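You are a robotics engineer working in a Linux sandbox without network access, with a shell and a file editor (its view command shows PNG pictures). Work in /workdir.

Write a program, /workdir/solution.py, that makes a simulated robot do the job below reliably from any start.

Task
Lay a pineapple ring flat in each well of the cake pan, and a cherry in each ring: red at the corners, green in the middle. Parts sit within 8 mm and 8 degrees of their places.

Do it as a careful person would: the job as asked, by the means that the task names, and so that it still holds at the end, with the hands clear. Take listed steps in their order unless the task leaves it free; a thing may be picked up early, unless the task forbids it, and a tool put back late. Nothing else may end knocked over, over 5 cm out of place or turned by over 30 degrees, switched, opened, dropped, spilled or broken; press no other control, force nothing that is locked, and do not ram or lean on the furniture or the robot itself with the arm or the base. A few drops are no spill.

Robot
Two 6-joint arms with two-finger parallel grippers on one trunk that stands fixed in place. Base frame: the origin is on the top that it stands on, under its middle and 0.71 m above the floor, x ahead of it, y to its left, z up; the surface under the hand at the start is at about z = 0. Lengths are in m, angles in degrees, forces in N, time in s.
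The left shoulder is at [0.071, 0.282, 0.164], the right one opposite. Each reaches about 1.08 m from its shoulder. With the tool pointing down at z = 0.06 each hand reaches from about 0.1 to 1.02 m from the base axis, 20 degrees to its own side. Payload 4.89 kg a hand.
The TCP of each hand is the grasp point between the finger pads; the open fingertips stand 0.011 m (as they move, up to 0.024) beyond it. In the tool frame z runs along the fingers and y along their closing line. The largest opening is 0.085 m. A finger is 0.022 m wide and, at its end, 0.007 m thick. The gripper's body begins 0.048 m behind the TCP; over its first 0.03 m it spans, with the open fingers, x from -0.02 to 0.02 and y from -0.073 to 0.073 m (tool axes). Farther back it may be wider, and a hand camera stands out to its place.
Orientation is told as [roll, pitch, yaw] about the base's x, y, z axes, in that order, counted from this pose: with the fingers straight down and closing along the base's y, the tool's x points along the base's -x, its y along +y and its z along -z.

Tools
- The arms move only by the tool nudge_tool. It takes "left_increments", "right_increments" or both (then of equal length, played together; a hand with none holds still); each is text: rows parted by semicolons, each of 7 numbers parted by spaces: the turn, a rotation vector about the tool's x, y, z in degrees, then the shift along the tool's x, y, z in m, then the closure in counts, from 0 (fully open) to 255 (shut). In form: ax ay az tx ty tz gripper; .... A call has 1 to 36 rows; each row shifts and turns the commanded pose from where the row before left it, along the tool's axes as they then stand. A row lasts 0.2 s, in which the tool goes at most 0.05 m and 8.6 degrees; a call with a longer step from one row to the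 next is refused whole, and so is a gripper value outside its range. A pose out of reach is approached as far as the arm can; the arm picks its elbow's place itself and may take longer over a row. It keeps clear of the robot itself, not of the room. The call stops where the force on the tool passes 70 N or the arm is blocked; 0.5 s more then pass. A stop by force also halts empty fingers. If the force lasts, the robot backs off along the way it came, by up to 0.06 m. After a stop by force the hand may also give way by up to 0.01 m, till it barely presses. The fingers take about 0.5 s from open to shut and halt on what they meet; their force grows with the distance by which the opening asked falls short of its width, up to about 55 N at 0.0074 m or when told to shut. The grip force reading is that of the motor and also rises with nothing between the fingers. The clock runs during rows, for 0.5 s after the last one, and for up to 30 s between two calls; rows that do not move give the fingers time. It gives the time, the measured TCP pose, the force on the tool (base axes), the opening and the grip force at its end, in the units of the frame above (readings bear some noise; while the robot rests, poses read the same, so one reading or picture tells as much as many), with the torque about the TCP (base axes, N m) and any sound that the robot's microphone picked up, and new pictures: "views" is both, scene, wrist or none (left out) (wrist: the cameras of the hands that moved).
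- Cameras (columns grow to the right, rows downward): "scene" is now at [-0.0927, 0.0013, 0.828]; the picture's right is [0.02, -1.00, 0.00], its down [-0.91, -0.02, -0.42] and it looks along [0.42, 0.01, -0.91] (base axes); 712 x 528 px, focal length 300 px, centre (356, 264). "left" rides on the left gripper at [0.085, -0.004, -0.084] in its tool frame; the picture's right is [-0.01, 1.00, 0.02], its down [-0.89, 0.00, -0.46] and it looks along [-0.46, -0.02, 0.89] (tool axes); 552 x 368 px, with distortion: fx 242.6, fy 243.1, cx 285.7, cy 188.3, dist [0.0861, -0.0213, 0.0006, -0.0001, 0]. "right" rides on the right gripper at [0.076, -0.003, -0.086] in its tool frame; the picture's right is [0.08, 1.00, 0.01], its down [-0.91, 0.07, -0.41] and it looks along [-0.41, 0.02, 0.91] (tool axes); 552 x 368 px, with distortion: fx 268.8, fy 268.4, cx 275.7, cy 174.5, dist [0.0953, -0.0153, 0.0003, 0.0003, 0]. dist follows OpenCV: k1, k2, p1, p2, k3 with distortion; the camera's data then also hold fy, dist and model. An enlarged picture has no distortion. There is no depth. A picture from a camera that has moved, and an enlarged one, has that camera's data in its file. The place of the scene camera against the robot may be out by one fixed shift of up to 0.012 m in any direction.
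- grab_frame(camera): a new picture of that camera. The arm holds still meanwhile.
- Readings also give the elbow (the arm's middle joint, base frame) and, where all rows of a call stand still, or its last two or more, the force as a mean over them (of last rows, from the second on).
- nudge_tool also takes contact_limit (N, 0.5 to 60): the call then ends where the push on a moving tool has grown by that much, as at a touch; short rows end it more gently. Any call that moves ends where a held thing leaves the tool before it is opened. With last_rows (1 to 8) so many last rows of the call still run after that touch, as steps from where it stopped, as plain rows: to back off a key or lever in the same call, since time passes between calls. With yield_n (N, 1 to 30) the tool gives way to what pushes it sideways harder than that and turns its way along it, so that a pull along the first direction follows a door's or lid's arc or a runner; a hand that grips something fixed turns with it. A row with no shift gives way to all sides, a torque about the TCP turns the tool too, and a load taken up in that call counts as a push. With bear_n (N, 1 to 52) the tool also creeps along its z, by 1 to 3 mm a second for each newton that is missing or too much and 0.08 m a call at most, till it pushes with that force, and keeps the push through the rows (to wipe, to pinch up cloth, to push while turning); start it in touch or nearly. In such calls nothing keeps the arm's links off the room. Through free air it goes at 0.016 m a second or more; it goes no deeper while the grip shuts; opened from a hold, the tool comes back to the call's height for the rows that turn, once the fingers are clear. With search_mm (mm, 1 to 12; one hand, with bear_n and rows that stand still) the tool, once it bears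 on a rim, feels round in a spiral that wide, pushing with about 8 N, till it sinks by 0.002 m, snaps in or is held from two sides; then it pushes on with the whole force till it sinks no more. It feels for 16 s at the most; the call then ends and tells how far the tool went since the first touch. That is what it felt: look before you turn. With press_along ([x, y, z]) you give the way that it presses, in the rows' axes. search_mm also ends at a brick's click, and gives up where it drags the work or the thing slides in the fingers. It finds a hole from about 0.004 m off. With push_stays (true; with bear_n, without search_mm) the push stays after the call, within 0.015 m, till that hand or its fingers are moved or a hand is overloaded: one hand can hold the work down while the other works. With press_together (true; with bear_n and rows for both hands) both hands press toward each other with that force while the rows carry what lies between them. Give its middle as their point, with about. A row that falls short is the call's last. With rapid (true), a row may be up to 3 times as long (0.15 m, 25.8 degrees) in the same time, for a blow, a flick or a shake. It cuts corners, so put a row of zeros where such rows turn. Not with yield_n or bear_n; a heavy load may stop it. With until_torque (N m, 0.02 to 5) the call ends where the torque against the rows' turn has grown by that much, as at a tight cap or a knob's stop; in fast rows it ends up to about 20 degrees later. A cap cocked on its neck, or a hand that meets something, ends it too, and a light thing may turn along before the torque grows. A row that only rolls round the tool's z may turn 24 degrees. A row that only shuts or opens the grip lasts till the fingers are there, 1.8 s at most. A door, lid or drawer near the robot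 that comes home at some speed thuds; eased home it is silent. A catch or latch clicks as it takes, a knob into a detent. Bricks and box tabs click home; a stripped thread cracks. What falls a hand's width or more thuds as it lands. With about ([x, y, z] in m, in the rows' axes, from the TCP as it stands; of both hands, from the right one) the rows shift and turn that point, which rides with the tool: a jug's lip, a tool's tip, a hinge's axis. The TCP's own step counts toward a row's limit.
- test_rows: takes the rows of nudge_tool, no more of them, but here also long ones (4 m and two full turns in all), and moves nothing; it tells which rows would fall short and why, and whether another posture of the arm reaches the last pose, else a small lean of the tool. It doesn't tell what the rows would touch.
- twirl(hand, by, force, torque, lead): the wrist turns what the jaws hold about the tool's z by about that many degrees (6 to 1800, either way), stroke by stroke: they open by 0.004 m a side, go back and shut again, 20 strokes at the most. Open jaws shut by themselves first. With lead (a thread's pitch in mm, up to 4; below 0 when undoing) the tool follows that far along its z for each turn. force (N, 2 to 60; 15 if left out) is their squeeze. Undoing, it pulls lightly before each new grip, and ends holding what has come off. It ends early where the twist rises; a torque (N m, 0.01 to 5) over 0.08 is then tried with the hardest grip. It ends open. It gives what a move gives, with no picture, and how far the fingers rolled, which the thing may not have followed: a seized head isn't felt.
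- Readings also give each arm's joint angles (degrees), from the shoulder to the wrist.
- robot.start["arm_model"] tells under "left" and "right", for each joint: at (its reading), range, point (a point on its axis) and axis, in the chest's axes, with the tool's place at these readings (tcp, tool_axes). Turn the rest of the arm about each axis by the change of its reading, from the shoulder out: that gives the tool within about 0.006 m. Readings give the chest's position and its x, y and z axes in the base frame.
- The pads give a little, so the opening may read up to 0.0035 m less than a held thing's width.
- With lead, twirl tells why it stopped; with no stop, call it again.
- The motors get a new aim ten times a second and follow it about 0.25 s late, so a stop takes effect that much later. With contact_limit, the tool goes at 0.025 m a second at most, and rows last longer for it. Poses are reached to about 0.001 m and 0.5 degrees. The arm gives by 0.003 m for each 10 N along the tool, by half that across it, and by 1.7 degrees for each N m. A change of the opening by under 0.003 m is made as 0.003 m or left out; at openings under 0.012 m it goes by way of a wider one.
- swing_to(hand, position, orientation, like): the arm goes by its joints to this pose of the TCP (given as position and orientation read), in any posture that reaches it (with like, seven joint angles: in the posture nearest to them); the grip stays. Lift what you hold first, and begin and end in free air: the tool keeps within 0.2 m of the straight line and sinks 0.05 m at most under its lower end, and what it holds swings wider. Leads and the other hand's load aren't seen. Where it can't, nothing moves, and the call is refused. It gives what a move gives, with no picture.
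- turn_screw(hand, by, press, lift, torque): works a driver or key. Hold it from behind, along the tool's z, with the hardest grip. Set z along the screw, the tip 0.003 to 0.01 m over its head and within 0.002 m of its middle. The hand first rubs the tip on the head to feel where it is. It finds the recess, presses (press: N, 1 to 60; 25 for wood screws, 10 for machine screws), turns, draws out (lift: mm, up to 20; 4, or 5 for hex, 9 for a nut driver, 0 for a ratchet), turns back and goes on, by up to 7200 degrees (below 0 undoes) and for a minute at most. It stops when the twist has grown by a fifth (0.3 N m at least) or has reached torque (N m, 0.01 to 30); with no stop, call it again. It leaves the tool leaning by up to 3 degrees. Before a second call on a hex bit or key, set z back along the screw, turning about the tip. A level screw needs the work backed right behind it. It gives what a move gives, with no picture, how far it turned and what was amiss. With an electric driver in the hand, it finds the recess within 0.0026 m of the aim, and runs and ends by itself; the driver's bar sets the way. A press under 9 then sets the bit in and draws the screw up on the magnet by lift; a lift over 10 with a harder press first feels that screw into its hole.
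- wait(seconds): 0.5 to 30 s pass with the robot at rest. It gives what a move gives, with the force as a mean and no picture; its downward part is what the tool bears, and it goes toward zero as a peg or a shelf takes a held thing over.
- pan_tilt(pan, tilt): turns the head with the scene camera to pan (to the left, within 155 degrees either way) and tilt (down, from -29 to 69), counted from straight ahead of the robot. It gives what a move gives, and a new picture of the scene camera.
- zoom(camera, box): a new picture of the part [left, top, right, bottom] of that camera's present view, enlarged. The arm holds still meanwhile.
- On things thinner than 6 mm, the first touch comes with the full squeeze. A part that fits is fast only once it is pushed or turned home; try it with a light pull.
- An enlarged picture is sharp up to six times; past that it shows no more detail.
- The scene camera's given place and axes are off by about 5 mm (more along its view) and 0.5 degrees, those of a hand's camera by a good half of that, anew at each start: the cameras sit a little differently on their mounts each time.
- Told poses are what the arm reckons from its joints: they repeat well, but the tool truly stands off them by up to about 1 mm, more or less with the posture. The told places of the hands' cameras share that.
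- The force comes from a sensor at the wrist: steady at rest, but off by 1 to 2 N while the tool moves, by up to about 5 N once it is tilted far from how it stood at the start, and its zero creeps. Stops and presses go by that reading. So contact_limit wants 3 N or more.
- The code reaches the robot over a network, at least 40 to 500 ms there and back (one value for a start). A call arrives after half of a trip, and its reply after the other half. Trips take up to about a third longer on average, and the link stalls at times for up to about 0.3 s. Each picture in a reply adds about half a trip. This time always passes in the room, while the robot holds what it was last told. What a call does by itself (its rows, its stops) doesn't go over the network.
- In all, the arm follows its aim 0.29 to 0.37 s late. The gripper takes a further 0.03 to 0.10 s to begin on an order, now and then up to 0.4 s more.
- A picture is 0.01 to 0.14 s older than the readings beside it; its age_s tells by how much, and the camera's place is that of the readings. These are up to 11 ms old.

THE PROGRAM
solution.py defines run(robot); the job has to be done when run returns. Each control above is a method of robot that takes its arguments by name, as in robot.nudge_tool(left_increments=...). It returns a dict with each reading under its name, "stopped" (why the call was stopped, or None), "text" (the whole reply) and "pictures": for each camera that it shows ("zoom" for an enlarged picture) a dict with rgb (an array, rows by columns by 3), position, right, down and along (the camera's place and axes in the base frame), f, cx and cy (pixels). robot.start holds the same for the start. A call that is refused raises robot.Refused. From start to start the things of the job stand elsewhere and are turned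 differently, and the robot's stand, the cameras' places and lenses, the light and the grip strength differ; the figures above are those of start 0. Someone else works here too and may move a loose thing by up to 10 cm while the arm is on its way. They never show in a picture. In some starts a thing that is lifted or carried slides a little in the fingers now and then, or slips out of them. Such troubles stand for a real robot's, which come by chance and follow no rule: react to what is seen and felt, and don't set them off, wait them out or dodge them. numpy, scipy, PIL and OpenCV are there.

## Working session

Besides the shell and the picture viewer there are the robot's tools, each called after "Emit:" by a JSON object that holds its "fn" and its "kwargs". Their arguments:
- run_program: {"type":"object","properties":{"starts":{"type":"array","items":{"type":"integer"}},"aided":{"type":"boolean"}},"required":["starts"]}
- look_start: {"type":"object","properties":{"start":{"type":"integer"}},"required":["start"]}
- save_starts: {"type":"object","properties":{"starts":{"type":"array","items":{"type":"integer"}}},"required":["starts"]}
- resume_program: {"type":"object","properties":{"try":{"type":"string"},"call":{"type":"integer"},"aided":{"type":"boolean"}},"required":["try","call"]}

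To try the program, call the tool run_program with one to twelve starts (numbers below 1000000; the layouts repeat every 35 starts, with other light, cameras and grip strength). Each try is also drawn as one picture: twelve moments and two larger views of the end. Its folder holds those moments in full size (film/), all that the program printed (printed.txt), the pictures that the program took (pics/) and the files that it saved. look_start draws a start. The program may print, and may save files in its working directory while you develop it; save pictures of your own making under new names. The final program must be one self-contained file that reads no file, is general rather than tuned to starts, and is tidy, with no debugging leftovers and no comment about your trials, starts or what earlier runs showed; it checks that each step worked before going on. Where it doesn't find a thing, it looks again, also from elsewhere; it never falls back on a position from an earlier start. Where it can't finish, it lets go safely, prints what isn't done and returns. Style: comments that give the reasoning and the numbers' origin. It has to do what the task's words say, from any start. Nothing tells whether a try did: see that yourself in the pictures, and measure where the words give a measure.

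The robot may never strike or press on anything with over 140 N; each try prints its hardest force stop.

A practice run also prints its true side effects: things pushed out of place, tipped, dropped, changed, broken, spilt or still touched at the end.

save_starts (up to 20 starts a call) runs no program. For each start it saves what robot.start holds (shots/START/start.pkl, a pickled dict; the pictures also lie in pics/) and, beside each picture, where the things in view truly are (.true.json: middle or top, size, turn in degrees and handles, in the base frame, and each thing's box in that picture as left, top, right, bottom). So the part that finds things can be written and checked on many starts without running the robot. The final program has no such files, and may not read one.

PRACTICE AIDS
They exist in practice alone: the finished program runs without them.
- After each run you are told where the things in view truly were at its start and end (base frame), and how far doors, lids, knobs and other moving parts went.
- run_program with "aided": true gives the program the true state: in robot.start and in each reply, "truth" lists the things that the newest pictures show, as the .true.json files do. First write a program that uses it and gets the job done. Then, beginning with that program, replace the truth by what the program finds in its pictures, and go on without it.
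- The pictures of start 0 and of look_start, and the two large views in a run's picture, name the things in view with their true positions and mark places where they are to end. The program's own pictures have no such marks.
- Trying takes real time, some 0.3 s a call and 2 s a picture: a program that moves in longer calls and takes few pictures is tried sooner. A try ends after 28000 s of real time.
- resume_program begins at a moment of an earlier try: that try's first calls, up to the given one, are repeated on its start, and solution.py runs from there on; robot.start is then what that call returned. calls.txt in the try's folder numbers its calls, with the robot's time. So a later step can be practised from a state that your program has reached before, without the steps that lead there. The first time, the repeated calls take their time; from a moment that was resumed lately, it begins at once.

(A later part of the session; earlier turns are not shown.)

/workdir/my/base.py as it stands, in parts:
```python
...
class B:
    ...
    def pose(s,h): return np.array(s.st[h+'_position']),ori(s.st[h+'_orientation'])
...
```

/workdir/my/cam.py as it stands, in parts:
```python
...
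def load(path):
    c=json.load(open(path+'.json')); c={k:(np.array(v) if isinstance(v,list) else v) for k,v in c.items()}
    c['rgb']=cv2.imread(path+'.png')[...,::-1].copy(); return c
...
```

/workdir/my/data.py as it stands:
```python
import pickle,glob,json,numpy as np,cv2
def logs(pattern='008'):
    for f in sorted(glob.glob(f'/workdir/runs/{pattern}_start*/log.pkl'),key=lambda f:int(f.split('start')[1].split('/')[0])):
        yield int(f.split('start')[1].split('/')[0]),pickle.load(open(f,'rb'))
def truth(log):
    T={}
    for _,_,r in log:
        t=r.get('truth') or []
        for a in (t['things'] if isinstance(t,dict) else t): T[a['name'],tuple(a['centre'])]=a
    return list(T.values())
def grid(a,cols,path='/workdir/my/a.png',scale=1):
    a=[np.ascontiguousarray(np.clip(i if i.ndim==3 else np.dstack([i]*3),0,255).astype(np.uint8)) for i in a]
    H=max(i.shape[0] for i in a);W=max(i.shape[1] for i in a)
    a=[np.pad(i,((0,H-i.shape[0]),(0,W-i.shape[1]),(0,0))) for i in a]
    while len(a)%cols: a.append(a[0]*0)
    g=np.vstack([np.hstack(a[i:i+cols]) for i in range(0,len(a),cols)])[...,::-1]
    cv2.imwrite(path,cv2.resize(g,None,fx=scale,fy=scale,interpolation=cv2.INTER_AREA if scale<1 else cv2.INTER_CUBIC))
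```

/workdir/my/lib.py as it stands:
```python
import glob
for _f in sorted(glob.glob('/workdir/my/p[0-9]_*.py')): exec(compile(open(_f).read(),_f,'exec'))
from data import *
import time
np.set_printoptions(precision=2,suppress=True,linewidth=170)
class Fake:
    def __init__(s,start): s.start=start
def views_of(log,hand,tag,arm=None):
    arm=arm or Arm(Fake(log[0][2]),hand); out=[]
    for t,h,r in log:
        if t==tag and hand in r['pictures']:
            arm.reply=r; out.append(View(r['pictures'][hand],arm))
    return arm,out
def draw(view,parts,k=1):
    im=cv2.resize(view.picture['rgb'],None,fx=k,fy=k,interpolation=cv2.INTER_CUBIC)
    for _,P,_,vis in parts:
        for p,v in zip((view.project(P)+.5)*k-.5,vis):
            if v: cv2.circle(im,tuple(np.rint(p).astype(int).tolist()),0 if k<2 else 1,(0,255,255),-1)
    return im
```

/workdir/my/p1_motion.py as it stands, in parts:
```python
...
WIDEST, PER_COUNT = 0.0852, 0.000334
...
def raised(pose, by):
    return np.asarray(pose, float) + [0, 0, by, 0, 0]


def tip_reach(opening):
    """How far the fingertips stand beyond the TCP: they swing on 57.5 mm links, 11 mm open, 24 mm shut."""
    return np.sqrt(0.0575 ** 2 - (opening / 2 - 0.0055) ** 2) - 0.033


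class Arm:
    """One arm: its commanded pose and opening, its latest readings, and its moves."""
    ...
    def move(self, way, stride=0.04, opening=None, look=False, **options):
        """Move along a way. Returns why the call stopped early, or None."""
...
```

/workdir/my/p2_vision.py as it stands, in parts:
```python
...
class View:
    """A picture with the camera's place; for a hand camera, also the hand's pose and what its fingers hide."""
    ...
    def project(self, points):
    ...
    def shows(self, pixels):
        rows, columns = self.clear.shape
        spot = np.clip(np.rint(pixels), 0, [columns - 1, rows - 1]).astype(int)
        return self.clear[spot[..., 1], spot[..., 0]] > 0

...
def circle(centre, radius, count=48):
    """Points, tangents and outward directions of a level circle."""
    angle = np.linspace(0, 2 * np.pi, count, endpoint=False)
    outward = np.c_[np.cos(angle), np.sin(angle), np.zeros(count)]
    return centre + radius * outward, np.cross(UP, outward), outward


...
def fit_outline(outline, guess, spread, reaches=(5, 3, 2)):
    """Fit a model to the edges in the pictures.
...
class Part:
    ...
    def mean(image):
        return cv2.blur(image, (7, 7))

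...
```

```bash
cd /workdir; for f in runs/014_*/dbg.txt; do echo $f; sed 's/cherry \[[^]]*\]//' $f; done
```

```text
runs/014_start0/dbg.txt
red  [0.021, 0.02, 0.019] first squeeze -0.2: -0.8/0.0 0.1/0.7 0.1/0.0 0.4/0.8 1.0/1.7 1.0/3.2 1.0/2.7 1.3/3.5 1.3/3.7 1.6/3.8 1.6/4.7 2.2/6.2 4.6/0.1STOP 4.0/0.0 4.0/0.2
red  [0.021, 0.02, 0.019] first squeeze -0.2: 0.1/0.1 0.1/0.0 0.1/0.0 1.0/1.6 0.4/1.6 1.0/2.7 1.0/1.3 1.3/2.8 1.3/4.0 1.6/4.4 1.6/4.6 2.2/6.7 2.2/6.0 2.5/7.4 3.4/8.5
runs/014_start2/dbg.txt
red  [0.018, 0.018, 0.018] first squeeze -0.4: 0.1/0.0 0.1/0.1 0.1/1.3 0.1/1.7 0.1/2.0 0.4/4.1 0.4/4.6 0.7/6.2 0.7/6.2 0.7/7.5 1.4/11.9 0.7/10.3 1.4/12.5 1.4/13.7 1.4/13.3
green  [0.018, 0.018, 0.018] first squeeze -0.4: 0.1/0.0 0.1/0.0 0.4/0.1 0.1/0.1 1.4/0.1 1.4/0.1 1.4/0.0 2.3/0.1 2.3/0.1 2.3/0.1 3.3/0.0 3.3/0.0 3.3/0.1 4.6/0.1 4.6/0.1
runs/014_start29/dbg.txt
red  [0.02, 0.019, 0.018] first squeeze -0.2: 0.1/0.0 0.1/0.0 0.1/1.5 0.4/2.9 0.4/3.8 0.4/3.9 0.8/6.3 0.4/5.1 0.8/8.5 0.8/10.9 0.8/11.0 1.1/13.5 1.1/13.4 1.1/14.7 1.1/18.5
green  [0.02, 0.019, 0.018] first squeeze -0.2: -0.7/1.1 -0.7/0.5 0.1/2.4 0.1/4.0 0.1/4.8 0.1/4.7 0.1/6.1 0.4/9.8 0.4/10.5 0.8/13.4 0.4/11.2 0.8/13.0 0.8/17.4 0.8/18.2 0.8/18.7
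runs/014_start3/dbg.txt
red  [0.021, 0.02, 0.017] first squeeze -0.2: -0.7/0.1 0.2/0.7 0.2/1.1 0.2/1.9 0.2/2.4 0.5/5.0STOP 0.2/2.0STOP 0.5/5.4 0.5/5.3 0.5/5.5 0.5/5.9 0.9/7.1 0.9/8.6 0.9/8.7 0.9/11.2
red  [0.021, 0.02, 0.017] first squeeze -0.2: 0.2/0.0 0.2/0.1 0.5/0.9 0.5/0.3 0.5/1.3 0.9/1.6 0.9/2.1 0.9/2.3STOP 1.2/4.7 1.2/5.4 0.9/4.5 1.2/6.4 1.2/7.4 1.2/8.2 1.2/8.6
runs/014_start35/dbg.txt
red  [0.021, 0.02, 0.019] first squeeze -0.2: 0.1/0.1 0.1/0.1 0.6/1.1 0.1/0.5 0.6/0.9 0.6/2.0 0.9/5.1 1.3/6.6 1.3/7.9 3.0/0.3STOP 3.2/0.1 3.2/0.1 4.2/0.0 4.2/0.2 4.9/0.2
red  [0.021, 0.02, 0.019] first squeeze -0.2: 0.1/0.0 0.1/0.0 0.6/1.2 0.6/0.7 0.9/3.3 0.6/2.1 0.9/4.5 1.3/6.7 1.3/8.1 1.3/9.1 1.8/16.5 1.8/12.0 1.8/16.2 1.8/17.3 1.8/16.9
runs/014_start7/dbg.txt
red  [0.023, 0.022, 0.021] first squeeze -0.2: -0.3/0.2 0.2/0.6 0.4/0.9 0.4/1.0 1.7/6.8 0.9/1.8 2.1/7.1 1.4/2.0 1.7/3.3 2.6/0.2STOP 3.3/0.1 3.8/0.1 4.1/0.0 3.8/0.1 4.5/0.0
green  [0.023, 0.022, 0.021] first squeeze -0.2: -0.3/0.0 -0.3/0.0 0.4/0.0 0.4/0.1 0.9/0.1 1.7/0.1 1.7/0.1 1.7/0.1 2.9/0.0 2.9/0.0 2.9/0.1 2.9/0.1 4.1/0.0 4.1/0.0 4.1/0.2
runs/014_start70/dbg.txt
red  [0.021, 0.02, 0.019] first squeeze -0.2: 0.0/0.1 0.0/0.0 0.5/1.5 0.0/1.0 0.5/1.5 1.3/0.0STOP 1.3/0.0 2.5/0.1 2.0/0.1 3.0/0.1 3.0/0.1 3.2/1.0 3.0/0.2 3.2/1.4 4.5/0.1STOP
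red  [0.021, 0.02, 0.019] first squeeze -0.2: -0.8/0.0 0.0/0.1 0.0/0.5 0.5/1.7 0.5/1.1 0.5/1.8 1.0/3.0 2.0/0.1STOP 2.0/0.0 3.0/0.3 3.0/0.2 3.2/1.3 3.0/0.6 4.5/0.1STOP 4.0/0.7
runs/014_start9/dbg.txt
red  [0.023, 0.022, 0.019] first squeeze -0.2: 0.1/0.0 0.4/0.0 0.4/0.0 0.4/0.1 1.0/1.3 1.0/0.8 1.0/2.2 2.4/0.1STOP 2.4/0.1 2.4/0.0 3.4/0.0 3.4/0.1 3.7/0.1 4.0/1.0 3.7/0.6
red  [0.023, 0.022, 0.019] first squeeze -0.2: -0.3/0.3 -0.3/0.3 0.1/1.4 0.1/2.3 0.4/3.3 0.4/3.8 0.4/3.8 0.4/3.4 1.0/5.3 1.0/7.1 1.0/6.6 1.0/7.5 1.0/7.4 1.4/9.9 1.4/10.4
```

```bash
cd /workdir
cat my/p1_motion.py > solution.py; cat >> solution.py <<'EOF'
def run(robot):
    arms=[Arm(robot,'left'),Arm(robot,'right')]; a=arms[1]
    a.move([np.r_[a.pose[:2],0.35,a.pose[3:]],np.array([0.45,-0.22,0.36,0,0])],look=True)
    T=a.reply['truth']; o=open('dbg.txt','w')
    G=lambda cs:robot.nudge_tool(right_increments='; '.join('0 0 0 0 0 0 %d'%x for x in cs))
    G([150,150]); print('steps',[round((WIDEST-G([c,c])['right_width'])/PER_COUNT) for c in range(152,176,2)],file=o)
    print('single',[round((WIDEST-G([120,120,150,150,150+d,150+d])['right_width'])/PER_COUNT) for d in (3,5,7,9,10)],file=o)
    print('ramp',[round((WIDEST-G([120,120,150,150]+list(range(150,150+d+1))+[150+d])['right_width'])/PER_COUNT) for d in (6,12,15)],file=o)
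    P=sorted([t for t in T if 'cherry' in t['name']],key=lambda t:-np.hypot(*(np.array(t['centre'][:2])-a.base[:2])))[:3]
    for k,t in enumerate(P):
        w=np.mean(t['size'][:2]); bite=(.006,.0025,.0025)[k]
        for _ in range(2):
            p=np.r_[t['centre'][:2],t['centre'][2]-bite+tip_reach(w),45,0]
            a.move([raised(p,.12)]*(_==0)+[raised(p,.025)],opening=w+.01,look=_==0)
            if _==0: t=min([u for u in a.reply['truth'] if u['name']==t['name']],key=lambda u:np.hypot(*np.subtract(u['centre'],t['centre'])[:2]))
        a.move([p],stride=.005); out=[]
        c0=round((WIDEST-w+.0005)/PER_COUNT)
        for c in range(c0,c0+13):
            d=(11,11,30)[k]
            r=G([c-40,c-d,c-d,c,c] if k<2 else [c-d,c-d,c,c])
            out.append('%.1f/%.1f'%((w-r['right_width'])*1e3,r['right_grasp_force'])+('STOP' if r['stopped'] else ''))
            if r['stopped'] and r['right_grasp_force']<1 and c>c0+2: break
        print('%.1f:'%(1e3*(w-WIDEST+PER_COUNT*c0)),' '.join(out),file=o,flush=True)
        a.move([],opening=w+.008); a.move([raised(p,.02)],look=True); a.move([raised(p,.12)])
EOF
```

```text
(no output)
```

Emit:
{"fn": "run_program", "kwargs": {"starts": [0,7,9,35,70], "aided": true}}

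```text
start 0: the program ran to its end; ended at 140 s after 67 calls; force stops 0; side effects: cake cherry1 broken; cake cherry3 broken; picture: runs/015_start0/film.png
truly, at the start (base frame, m): grey cake pan middle [0.281, 0.027, 0.016], turned -83.0 degrees; pineapple ring middle [0.216, 0.424, 0.01], turned 95.0 degrees; pineapple ring middle [0.224, 0.33, 0.01], turned 142.0 degrees; pineapple ring middle [0.3, 0.431, 0.01], turned -171.0 degrees; pineapple ring middle [0.308, 0.338, 0.01], turned -124.0 degrees; pineapple ring middle [0.383, 0.439, 0.01], turned -77.0 degrees; pineapple ring middle [0.392, 0.345, 0.01], turned -30.0 degrees; red cherry middle [0.284, -0.345, 0.013], turned -78.0 degrees; green cherry middle [0.239, -0.212, 0.013], turned -114.0 degrees; red cherry middle [0.28, -0.245, 0.013], turned -29.0 degrees; red cherry middle [0.323, -0.251, 0.013], turned 83.0 degrees; green cherry middle [0.208, -0.28, 0.013], turned 21.0 degrees; red cherry middle [0.234, -0.307, 0.013], turned -95.0 degrees; lid middle [0.542, 0.289, 0.1], turned 101.0 degrees; tea tin middle [0.542, 0.289, 0.052], turned 101.0 degrees; cake leaflet middle [0.566, -0.074, 0.124], turned -92.0 degrees
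truly, at the end (base frame, m): grey cake pan middle [0.281, 0.027, 0.016], turned -83.0 degrees; pineapple ring middle [0.216, 0.424, 0.01], turned 95.0 degrees; pineapple ring middle [0.224, 0.33, 0.01], turned 142.0 degrees; pineapple ring middle [0.3, 0.431, 0.01], turned -171.0 degrees; pineapple ring middle [0.308, 0.338, 0.01], turned -124.0 degrees; pineapple ring middle [0.383, 0.439, 0.01], turned -77.0 degrees; pineapple ring middle [0.392, 0.345, 0.01], turned -30.0 degrees; red cherry middle [0.285, -0.345, 0.013], turned -78.0 degrees; green cherry middle [0.239, -0.212, 0.013], turned -114.0 degrees; red cherry middle [0.288, -0.315, 0.013], turned -37.0 degrees; red cherry middle [0.324, -0.25, 0.013], turned 80.0 degrees; green cherry middle [0.208, -0.28, 0.013], turned 21.0 degrees; red cherry middle [0.234, -0.306, 0.013], turned -95.0 degrees; lid middle [0.542, 0.289, 0.1], turned 101.0 degrees; small steel tray middle [0.267, -0.273, 0.003], turned -115.0 degrees; tea tin middle [0.542, 0.289, 0.052], turned 101.0 degrees

start 7: the program ran to its end; ended at 172 s after 75 calls; force stops 0; side effects: cake cherry0 broken; cake cherry3 broken; picture: runs/015_start7/film.png
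truly, at the start (base frame, m): grey cake pan middle [0.301, 0.001, 0.012], turned 175.0 degrees; pineapple ring middle [0.196, 0.445, 0.007], turned 105.0 degrees; pineapple ring middle [0.224, 0.34, 0.007], turned 152.0 degrees; pineapple ring middle [0.288, 0.469, 0.007], turned -161.0 degrees; pineapple ring middle [0.315, 0.364, 0.007], turned -114.0 degrees; pineapple ring middle [0.38, 0.493, 0.007], turned -67.0 degrees; pineapple ring middle [0.407, 0.388, 0.007], turned -20.0 degrees; red cherry middle [0.369, -0.233, 0.01], turned -4.0 degrees; green cherry middle [0.377, -0.297, 0.01], turned 37.0 degrees; red cherry middle [0.298, -0.322, 0.01], turned 15.0 degrees; red cherry middle [0.31, -0.267, 0.01], turned 76.0 degrees; green cherry middle [0.254, -0.277, 0.01], turned 46.0 degrees; red cherry middle [0.258, -0.358, 0.01], turned 80.0 degrees; cake leaflet middle [0.632, -0.029, 0.131], turned -87.0 degrees; large steel tray middle [0.302, 0.416, 0.0], turned -75.0 degrees; tumbler middle [0.585, -0.43, 0.045], turned -112.0 degrees
truly, at the end (base frame, m): grey cake pan middle [0.301, 0.001, 0.012], turned 175.0 degrees; pineapple ring middle [0.196, 0.445, 0.007], turned 105.0 degrees; pineapple ring middle [0.224, 0.34, 0.007], turned 152.0 degrees; pineapple ring middle [0.288, 0.469, 0.007], turned -161.0 degrees; pineapple ring middle [0.315, 0.364, 0.007], turned -114.0 degrees; pineapple ring middle [0.38, 0.493, 0.007], turned -67.0 degrees; pineapple ring middle [0.407, 0.388, 0.007], turned -20.0 degrees; red cherry middle [0.37, -0.233, 0.01], turned -4.0 degrees; green cherry middle [0.379, -0.297, 0.01], turned 38.0 degrees; red cherry middle [0.299, -0.322, 0.01], turned 15.0 degrees; red cherry middle [0.31, -0.267, 0.01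], turned 76.0 degrees; green cherry middle [0.255, -0.277, 0.01], turned 46.0 degrees; red cherry middle [0.259, -0.358, 0.01], turned 80.0 degrees; small steel tray middle [0.311, -0.291, -0.001], turned -77.0 degrees; large steel tray middle [0.302, 0.416, 0.0], turned -75.0 degrees; cake leaflet middle [0.632, -0.029, 0.131], turned -87.0 degrees

start 9: the program ran to its end; ended at 163 s after 79 calls; force stops 0; side effects: none; picture: runs/015_start9/film.png
truly, at the start (base frame, m): grey cake pan middle [0.368, -0.003, 0.012], turned -94.0 degrees; pineapple ring middle [0.209, 0.435, 0.006], turned 73.0 degrees; pineapple ring middle [0.181, 0.342, 0.006], turned 120.0 degrees; pineapple ring middle [0.3, 0.406, 0.006], turned 167.0 degrees; pineapple ring middle [0.272, 0.314, 0.006], turned -146.0 degrees; pineapple ring middle [0.391, 0.378, 0.006], turned -99.0 degrees; pineapple ring middle [0.363, 0.286, 0.006], turned -52.0 degrees; red cherry middle [0.405, -0.329, 0.01], turned -173.0 degrees; green cherry middle [0.286, -0.281, 0.01], turned -66.0 degrees; red cherry middle [0.337, -0.344, 0.01], turned 20.0 degrees; red cherry middle [0.365, -0.373, 0.01], turned 177.0 degrees; green cherry middle [0.251, -0.306, 0.01], turned -145.0 degrees; red cherry middle [0.343, -0.309, 0.01], turned 171.0 degrees; lid middle [0.533, 0.306, 0.094], turned 122.0 degrees; spice jar middle [0.533, 0.306, 0.048], turned 122.0 degrees; tumbler middle [0.546, -0.317, 0.044], turned -69.0 degrees
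truly, at the end (base frame, m): grey cake pan middle [0.368, -0.003, 0.012], turned -94.0 degrees; pineapple ring middle [0.209, 0.435, 0.006], turned 73.0 degrees; pineapple ring middle [0.181, 0.342, 0.006], turned 120.0 degrees; pineapple ring middle [0.3, 0.406, 0.006], turned 167.0 degrees; pineapple ring middle [0.272, 0.314, 0.006], turned -146.0 degrees; pineapple ring middle [0.391, 0.378, 0.006], turned -99.0 degrees; pineapple ring middle [0.363, 0.286, 0.006], turned -52.0 degrees; red cherry middle [0.404, -0.329, 0.01], turned -171.0 degrees; green cherry middle [0.286, -0.281, 0.01], turned -66.0 degrees; red cherry middle [0.337, -0.343, 0.01], turned 20.0 degrees; red cherry middle [0.364, -0.373, 0.01], turned 178.0 degrees; green cherry middle [0.251, -0.306, 0.01], turned -145.0 degrees; red cherry middle [0.343, -0.309, 0.01], turned 171.0 degrees; small steel tray middle [0.33, -0.325, 0.0], turned -116.0 degrees; lid middle [0.281, -0.52, 0.111], turned 147.0 degrees; tumbler middle [0.546, -0.317, 0.044], turned -69.0 degrees

start 35: the program ran to its end; ended at 135 s after 68 calls; force stops 0; side effects: cake cherry1 broken; cake cherry2 broken; cake cherry3 broken; picture: runs/015_start35/film.png
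truly, at the start (base frame, m): grey cake pan middle [0.281, 0.027, 0.016], turned -83.0 degrees; pineapple ring middle [0.216, 0.424, 0.01], turned 95.0 degrees; pineapple ring middle [0.224, 0.33, 0.01], turned 142.0 degrees; pineapple ring middle [0.3, 0.431, 0.01], turned -171.0 degrees; pineapple ring middle [0.308, 0.338, 0.01], turned -124.0 degrees; pineapple ring middle [0.383, 0.439, 0.01], turned -77.0 degrees; pineapple ring middle [0.392, 0.345, 0.01], turned -30.0 degrees; red cherry middle [0.284, -0.345, 0.013], turned -78.0 degrees; green cherry middle [0.239, -0.212, 0.013], turned -114.0 degrees; red cherry middle [0.28, -0.245, 0.013], turned -29.0 degrees; red cherry middle [0.323, -0.251, 0.013], turned 83.0 degrees; green cherry middle [0.208, -0.28, 0.013], turned 21.0 degrees; red cherry middle [0.234, -0.307, 0.013], turned -95.0 degrees; lid middle [0.542, 0.289, 0.1], turned 101.0 degrees; cake leaflet middle [0.566, -0.074, 0.124], turned -92.0 degrees; tea tin middle [0.542, 0.289, 0.052], turned 101.0 degrees
truly, at the end (base frame, m): grey cake pan middle [0.281, 0.027, 0.016], turned -83.0 degrees; pineapple ring middle [0.216, 0.424, 0.01], turned 95.0 degrees; pineapple ring middle [0.224, 0.33, 0.01], turned 142.0 degrees; pineapple ring middle [0.3, 0.431, 0.01], turned -171.0 degrees; pineapple ring middle [0.308, 0.338, 0.01], turned -124.0 degrees; pineapple ring middle [0.383, 0.439, 0.01], turned -77.0 degrees; pineapple ring middle [0.392, 0.345, 0.01], turned -30.0 degrees; red cherry middle [0.284, -0.345, 0.013], turned -78.0 degrees; green cherry middle [0.239, -0.212, 0.013], turned -114.0 degrees; red cherry middle [0.28, -0.245, 0.013], turned -27.0 degrees; red cherry middle [0.323, -0.25, 0.013], turned 81.0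 degrees; green cherry middle [0.208, -0.28, 0.013], turned 21.0 degrees; red cherry middle [0.234, -0.307, 0.013], turned -95.0 degrees; small steel tray middle [0.266, -0.273, 0.003], turned -115.0 degrees; lid middle [0.542, 0.289, 0.1], turned 101.0 degrees; tea tin middle [0.542, 0.289, 0.052], turned 101.0 degrees

start 70: the program ran to its end; ended at 147 s after 73 calls; force stops 0; side effects: cake cherry1 broken; cake cherry2 broken; picture: runs/015_start70/film.png
truly, at the start (base frame, m): grey cake pan middle [0.281, 0.027, 0.016], turned -83.0 degrees; pineapple ring middle [0.216, 0.424, 0.01], turned 95.0 degrees; pineapple ring middle [0.224, 0.33, 0.01], turned 142.0 degrees; pineapple ring middle [0.3, 0.431, 0.01], turned -171.0 degrees; pineapple ring middle [0.308, 0.338, 0.01], turned -124.0 degrees; pineapple ring middle [0.383, 0.439, 0.01], turned -77.0 degrees; pineapple ring middle [0.392, 0.345, 0.01], turned -30.0 degrees; red cherry middle [0.284, -0.345, 0.013], turned -78.0 degrees; green cherry middle [0.239, -0.212, 0.013], turned -114.0 degrees; red cherry middle [0.28, -0.245, 0.013], turned -29.0 degrees; red cherry middle [0.323, -0.251, 0.013], turned 83.0 degrees; green cherry middle [0.208, -0.28, 0.013], turned 21.0 degrees; red cherry middle [0.234, -0.307, 0.013], turned -95.0 degrees; cake leaflet middle [0.568, -0.074, 0.124], turned -92.0 degrees; lid middle [0.542, 0.289, 0.1], turned 101.0 degrees; lid middle [0.534, 0.532, 0.1], turned -94.0 degrees
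truly, at the end (base frame, m): grey cake pan middle [0.281, 0.027, 0.016], turned -83.0 degrees; pineapple ring middle [0.216, 0.424, 0.01], turned 95.0 degrees; pineapple ring middle [0.224, 0.33, 0.01], turned 142.0 degrees; pineapple ring middle [0.3, 0.431, 0.01], turned -171.0 degrees; pineapple ring middle [0.308, 0.338, 0.01], turned -124.0 degrees; pineapple ring middle [0.383, 0.439, 0.01], turned -77.0 degrees; pineapple ring middle [0.392, 0.345, 0.01], turned -30.0 degrees; red cherry middle [0.284, -0.345, 0.013], turned -78.0 degrees; green cherry middle [0.239, -0.212, 0.013], turned -114.0 degrees; red cherry middle [0.28, -0.245, 0.013], turned -27.0 degrees; red cherry middle [0.297, -0.298, 0.013], turned 88.0 degrees; green cherry middle [0.208, -0.28, 0.013], turned 21.0 degrees; red cherry middle [0.234, -0.307, 0.013], turned -95.0 degrees; small steel tray middle [0.266, -0.273, 0.003], turned -115.0 degrees; lid middle [0.542, 0.289, 0.1], turned 101.0 degrees; lid middle [0.534, 0.532, 0.1], turned -94.0 degrees
```

```bash
cd /workdir; for f in runs/015_*/dbg.txt; do echo $f; cat $f; done
```

```text
runs/015_start0/dbg.txt
steps [150, 150, 159, 159, 159, 159, 159, 168, 168, 168, 168, 177]
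single [150, 150, 159, 159, 159]
ramp [159, 159, 159]
0.4: 0.1/0.2 1.0/1.4 0.4/0.9 1.0/2.3 2.2/6.5 1.3/2.9 2.8/0.1STOP
0.4: 1.0/0.0 1.0/0.0 1.0/0.0 2.2/0.1 2.2/0.1 2.2/0.0 2.8/0.1 2.8/0.1 2.8/0.1 3.7/0.1 3.7/0.0 3.7/0.1 4.9/0.0
0.4: 0.1/2.0 0.1/0.8 0.1/3.8 0.4/3.8 0.4/4.3 0.4/4.9 2.2/0.0STOP
runs/015_start35/dbg.txt
steps [149, 150, 158, 158, 158, 158, 167, 167, 167, 167, 167, 176]
single [150, 158, 158, 158, 160]
ramp [158, 160, 167]
0.4: 0.6/0.7 0.6/0.2 0.6/2.3 1.3/11.8 1.8/14.0 1.3/6.5 1.3/8.6 1.3/8.8 1.8/0.1STOP
0.4: 0.6/1.5 0.6/1.7 0.6/1.7 0.9/4.0 1.3/6.2 1.3/7.1 1.3/8.5 1.3/9.0 1.3/9.9 1.8/17.9 3.2/5.4 3.2/6.6 3.7/8.6
0.4: 0.1/4.3 -0.3/2.8 0.1/4.8 0.1/7.1 0.1/7.2 2.5/0.4STOP
runs/015_start7/dbg.txt
steps [151, 151, 160, 160, 160, 160, 160, 169, 169, 169, 169, 177]
single [151, 151, 160, 160, 160]
ramp [160, 160, 160]
0.4: 0.4/0.9 0.2/0.7 0.9/1.8 0.4/1.3 0.9/2.9 1.4/4.2 1.7/4.7 1.7/5.8 1.7/5.2 1.7/6.7 3.3/0.4STOP
0.4: 0.2/0.5 0.2/0.4 0.9/1.1 0.9/0.7 1.4/2.6 1.4/4.2 1.7/4.3 1.7/5.1 1.7/5.4 2.1/5.1 3.3/7.1 3.3/7.3 3.8/7.6
0.4: 0.2/0.0 0.9/0.5 0.9/0.3 1.4/1.9 1.4/1.1 1.7/2.7 1.7/4.0 1.7/4.4 1.7/5.4 2.9/6.7 3.3/0.2STOP
runs/015_start70/dbg.txt
steps [150, 150, 158, 158, 158, 158, 167, 167, 167, 167, 167, 176]
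single [150, 158, 158, 158, 162]
ramp [158, 158, 167]
0.4: 0.0/0.3 0.5/2.3 0.5/0.6 1.0/2.6 1.0/2.7 1.0/3.2 1.3/0.1STOP
0.4: 0.0/0.0 1.3/0.0 1.3/0.0 1.3/0.1 2.0/0.1 2.0/0.0 2.0/0.1 3.2/0.0 3.2/0.1 3.2/0.0 4.0/0.1 4.0/0.0 4.0/0.0
0.4: -0.3/2.0 1.0/0.1STOP 1.3/0.0 1.3/0.1 2.0/0.0 2.0/0.0 2.0/0.1 3.0/0.8 2.5/0.8 3.0/2.4 3.2/3.3 3.2/3.2 4.0/0.1STOP
runs/015_start9/dbg.txt
steps [149, 149, 158, 158, 158, 158, 168, 168, 168, 168, 168, 176]
single [149, 158, 158, 158, 158]
ramp [158, 158, 168]
0.4: 0.1/0.1 1.0/0.9 1.0/0.1 1.0/0.7 1.0/0.5 1.4/2.7 1.4/2.7 1.4/3.1 1.4/3.2 1.7/6.4 1.7/6.4 2.0/6.9 2.0/6.8
0.4: 0.1/1.9 0.1/2.3 0.4/2.4 0.4/3.5 0.4/3.4 0.4/3.9 1.0/5.7 1.0/6.8 1.0/6.5 1.0/7.7 1.0/9.0 1.0/8.3 1.4/9.3
0.4: 0.1/2.0 0.1/2.6 0.1/2.5 0.1/3.0 0.4/3.3 0.4/4.3 0.4/5.5 1.0/6.2 1.0/6.4 1.0/7.2 1.0/7.2 1.0/9.3 1.0/10.7
```

```bash
cd /workdir/my
cat >> lib.py <<'EOF'
def run_views(d):
    """All wrist views of a debug run, corrected, as list of dict hand->View, plus the log."""
    D=pickle.load(open(f'/workdir/runs/{d}/dbg.pkl','rb'))
    F=sorted(glob.glob(f'/workdir/runs/{d}/pics/*.png'),key=lambda f:int(f.split('/')[-1].split('_')[0])); N=sorted({int(f.split('/')[-1].split('_')[0]) for f in F})[1:]
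    arms={h:Arm(Fake(D['start']),h) for h in ('left','right')}
    def get(i,h=None):
        r=D['log'][i]; h=h or list(r['pictures'])[0]
        p=dict(r['pictures'][h],rgb=cv2.imread(f'/workdir/runs/{d}/pics/{N[i]:03d}_{h}.png')[...,::-1].copy())
        if h not in arms: return View(p)
        arms[h].reply=r; arms[h].mount_error=D['mount'][h]; return View(p,arms[h])
    return D,get
EOF
cat > t9.py <<'EOF'
from lib import *
D,get=run_views('011_start0')
V=[get(i,'left') for i in range(0,25) if 'left' in D['log'][i]['pictures']]
for c in ([.392,.345],[.383,.439],[.3,.431],[.216,.424]):
    def outline(v):
        out=[]
        for view in V:
            for r,z,sg in ((v[2],v[3],1),(v[4],v[5],-1)):
                P,T,O=circle(np.r_[v[:2],z],r,48); s=view.position-P; wall=sg*.013*(s*O).sum(1)/(s*s).sum(1)
                out.append((view,P,T,(wall<.003)&view.shows(view.project(P))))
        return out
    v,s=fit_outline(outline,[*c,.0295,.016,.012,.016],[.003]*6); print(v*1e3,s,'true top 16.4')
EOF
python3 t9.py
```

```text
[392.12 345.23  29.75  15.34  12.36  15.18] 0.9204301075268817 true top 16.4
[383.93 439.13  29.78  14.79  12.54  14.93] 0.9737609329446064 true top 16.4
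[300.04 431.59  29.71  14.94  12.52  14.8 ] 0.9673590504451038 true top 16.4
[216.2  424.21  29.89  14.37  12.31  14.06] 0.9803921568627451 true top 16.4
```

```bash
cd /workdir/my; ls -la; cat build.sh; wc -l p*.py
```

```text
total 11324
drwxr-xr-x 2 agent agent    4096 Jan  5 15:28 .
drwxr-xr-x 7 agent agent    4096 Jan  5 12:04 ..
-rw-r--r-- 1 agent agent 1704485 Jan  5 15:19 a.png
-rw-r--r-- 1 agent agent 1843146 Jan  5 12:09 b.png
-rw-r--r-- 1 agent agent    1788 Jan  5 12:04 base.py
-rwxr-xr-x 1 agent agent     158 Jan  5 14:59 build.sh
-rw-r--r-- 1 agent agent    2757 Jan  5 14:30 cal.pkl
-rw-r--r-- 1 agent agent     931 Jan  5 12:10 cam.py
-rw-r--r-- 1 agent agent    1008 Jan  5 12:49 data.py
-rw-r--r-- 1 agent agent     574 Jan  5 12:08 grid.py
-rw-r--r-- 1 agent agent    1536 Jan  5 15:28 lib.py
-rw-r--r-- 1 agent agent    1596 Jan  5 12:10 m1.py
-rw-r--r-- 1 agent agent    1262 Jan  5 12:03 ov.py
-rw-r--r-- 1 agent agent 2761414 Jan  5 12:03 ov0.png
-rw-r--r-- 1 agent agent 2688264 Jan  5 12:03 ov1.png
-rw-r--r-- 1 agent agent 2423555 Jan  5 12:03 ov2.png
-rw-r--r-- 1 agent agent    1171 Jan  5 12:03 ov2.py
-rw-r--r-- 1 agent agent    6563 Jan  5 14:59 p1_motion.py
-rw-r--r-- 1 agent agent   25311 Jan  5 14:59 p2_vision.py
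-rw-r--r-- 1 agent agent    9765 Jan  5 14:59 p3_plan.py
-rw-r--r-- 1 agent agent   15522 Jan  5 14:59 p4_job.py
-rw-r--r-- 1 agent agent    1234 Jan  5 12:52 t1.py
-rw-r--r-- 1 agent agent    1385 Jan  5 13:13 t2.py
-rw-r--r-- 1 agent agent    1220 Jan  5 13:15 t3.py
-rw-r--r-- 1 agent agent    1053 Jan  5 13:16 t4.py
-rw-r--r-- 1 agent agent    1421 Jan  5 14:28 t5.py
-rw-r--r-- 1 agent agent    1382 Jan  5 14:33 t6.py
-rw-r--r-- 1 agent agent     673 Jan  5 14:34 t7.py
-rw-r--r-- 1 agent agent    1669 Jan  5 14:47 t8.py
-rw-r--r-- 1 agent agent     601 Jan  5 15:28 t9.py
-rw-r--r-- 1 agent agent     642 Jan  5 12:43 top.py
-rw-r--r-- 1 agent agent    3832 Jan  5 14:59 zz_debug.py
#!/bin/sh
cd /workdir/my; cat p[0-9]_*.py "$@" > ../solution.py; python3 -c "import ast;ast.parse(open('/workdir/solution.py').read())"; wc -l ../solution.py
  153 p1_motion.py
  467 p2_vision.py
  168 p3_plan.py
  298 p4_job.py
 1086 total
```

```bash
cd /workdir/my; cat p1_motion.py
```

```text
"""Pineapple rings and cherries into the six wells of a cake pan.

Lengths are in m, angles in degrees, forces in N. A pose is (x, y, z, yaw, lean): the hand is turned
by yaw about the vertical and leans about its closing line, so that the pads always stay upright.
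"""
import itertools

import cv2
import numpy as np
from scipy import ndimage
from scipy.optimize import least_squares
from scipy.spatial.transform import Rotation

UP = np.array([0.0, 0.0, 1.0])

# Links of an arm, from robot.start["arm_model"]: upper arm, forearm, the hand's sideways offset from
# the first axis, the link between the wrist's axes, and from the wrist's centre to the TCP.
UPPER_ARM, FOREARM, SIDE_OFFSET, WRIST_LINK, HAND = 0.425, 0.392, 0.134, 0.100, 0.242
# The opening as read at 0 counts, and its change for each count.
WIDEST, PER_COUNT = 0.0852, 0.000334
PAD_HALF, PAD_THICK = 0.011, 0.007


class Trouble(Exception):
    """A step did not work; the job looks again and decides anew."""


def frames(poses):
    """The tool's axes (as columns) for one pose or many."""
    turn = Rotation.from_euler("ZY", np.asarray(poses, float)[..., 3:5], degrees=True)
    return turn.as_matrix() * [-1, 1, -1]


def raised(pose, by):
    return np.asarray(pose, float) + [0, 0, by, 0, 0]


def tip_reach(opening):
    """How far the fingertips stand beyond the TCP: they swing on 57.5 mm links, 11 mm open, 24 mm shut."""
    return np.sqrt(0.0575 ** 2 - (opening / 2 - 0.0055) ** 2) - 0.033


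class Arm:
    """One arm: its commanded pose and opening, its latest readings, and its moves."""

    def __init__(self, robot, name):
        self.robot, self.name, self.reply = robot, name, robot.start
        self.base = np.add(robot.start["arm_model"][name]["point"][0], robot.start["chest position"])
        self.side = np.sign(self.base[1])
        self.counts = 0
        self.mount_error = np.zeros(6)
        self.pose = np.zeros(5)
        self.take_measured_pose()

    def read(self, what):
        return np.array(self.reply[f"{self.name}_{what}"], float)

    @property
    def opening(self):
        return WIDEST - PER_COUNT * self.counts

    @property
    def holds(self):
        return self.read("grasp_force") > 1  # empty jaws at rest read up to 0.3 N

    def measured_axes(self):
        return Rotation.from_euler("xyz", self.read("orientation"), degrees=True).as_matrix() * [-1, 1, -1]

    def take_measured_pose(self):
        _, lean, yaw = self.read("orientation")
        yaw += 360 * round((self.pose[3] - yaw) / 360)
        self.pose = np.r_[self.read("position"), yaw, lean]
        self.axes = self.measured_axes()

    def rows(self, poses):
        """Text for nudge_tool that leads from the commanded pose through these poses."""
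        rows, position, axes = [], self.pose[:3], self.axes
        for pose in poses:
            turn = Rotation.from_matrix(axes.T @ frames(pose)).as_rotvec(degrees=True)
            shift = axes.T @ (pose[:3] - position)
            rows.append(" ".join(f"{v:.6f}" for v in (*turn, *shift)) + f" {self.counts}")
            position, axes = pose[:3], frames(pose)
        return "; ".join(rows)

    def steps(self, way, stride=0.04, turn=8.0):
        """Cut a way into rows, with a short one at each corner so that nothing is jerked."""
        poses, start = [], self.pose
        for end in np.asarray(way, float):
            change = end - start
            size = max(np.linalg.norm(change[:3]) / stride, np.linalg.norm(change[3:]) / turn)
            if size > 1e-3:
                shares = np.r_[0.4, np.ones(int(np.ceil(size - 0.8))), 0.4]
                poses += [start + change * share for share in np.cumsum(shares) / shares.sum()]
            start = end
        return poses

    def note(self, reply, goal):
        """Keep track of the commanded pose, from which the next rows count."""
        self.reply = reply
        self.pose, self.axes = np.array(goal, float), frames(goal)
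        askew = np.degrees(Rotation.from_matrix(self.axes.T @ self.measured_axes()).magnitude())
        # The arm settles within 1 mm and 0.5 degrees; a larger miss means that the command was cut short.
        if askew > 0.6:
            self.take_measured_pose()
        elif reply["stopped"] or np.linalg.norm(self.read("position") - self.pose[:3]) > 0.001:
            self.pose[:3] = self.read("position")

    def move(self, way, stride=0.04, opening=None, look=False, **options):
        """Move along a way. Returns why the call stopped early, or None."""
        if opening is not None:
            self.counts = int(np.clip(round((WIDEST - opening) / PER_COUNT), 0, 255))
        poses = self.steps(way, stride)
        # Rows at rest let the arm, which lags 0.37 s, settle before the picture.
        poses += [poses[-1] if poses else self.pose] * 2
        while poses:
            part, poses = poses[:36], poses[36:]
            views = "wrist" if look and not poses else "none"
            reply = self.robot.nudge_tool(**{f"{self.name}_increments": self.rows(part)}, views=views, **options)
            self.note(reply, part[-1])
            if reply["stopped"]:
                return reply["stopped"]
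        return None

    def follow(self, way, **options):
        """Move along a way on which nothing should stop the arm."""
        if stopped := self.move(way, **options):
            raise Trouble(stopped)

    def can_follow(self, way):
        """Ask the robot whether the arm gets along this way without meeting itself."""
        poses = self.steps(way, stride=0.3, turn=80)[:36]
        if not poses:
            return True
        try:
            return "fall short" not in self.robot.test_rows(**{f"{self.name}_increments": self.rows(poses)})["text"]
        except self.robot.Refused:
            return False


def move_together(arms, ways, views="none"):
    """Both arms follow their ways in the same calls."""
    steps = [arm.steps(way) for arm, way in zip(arms, ways)]
    count = max(map(len, steps)) + 2
    steps = [poses + [np.array(way[-1], float)] * (count - len(poses)) for poses, way in zip(steps, ways)]
    for first in range(0, count, 36):
        parts = [poses[first:first + 36] for poses in steps]
        rows = {f"{arm.name}_increments": arm.rows(part) for arm, part in zip(arms, parts)}
        reply = arms[0].robot.nudge_tool(**rows, views=views if first + 36 >= count else "none")
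        for arm, part in zip(arms, parts):
            arm.note(reply, part[-1])
        if reply["stopped"]:
            raise Trouble(reply["stopped"])
    return reply
```

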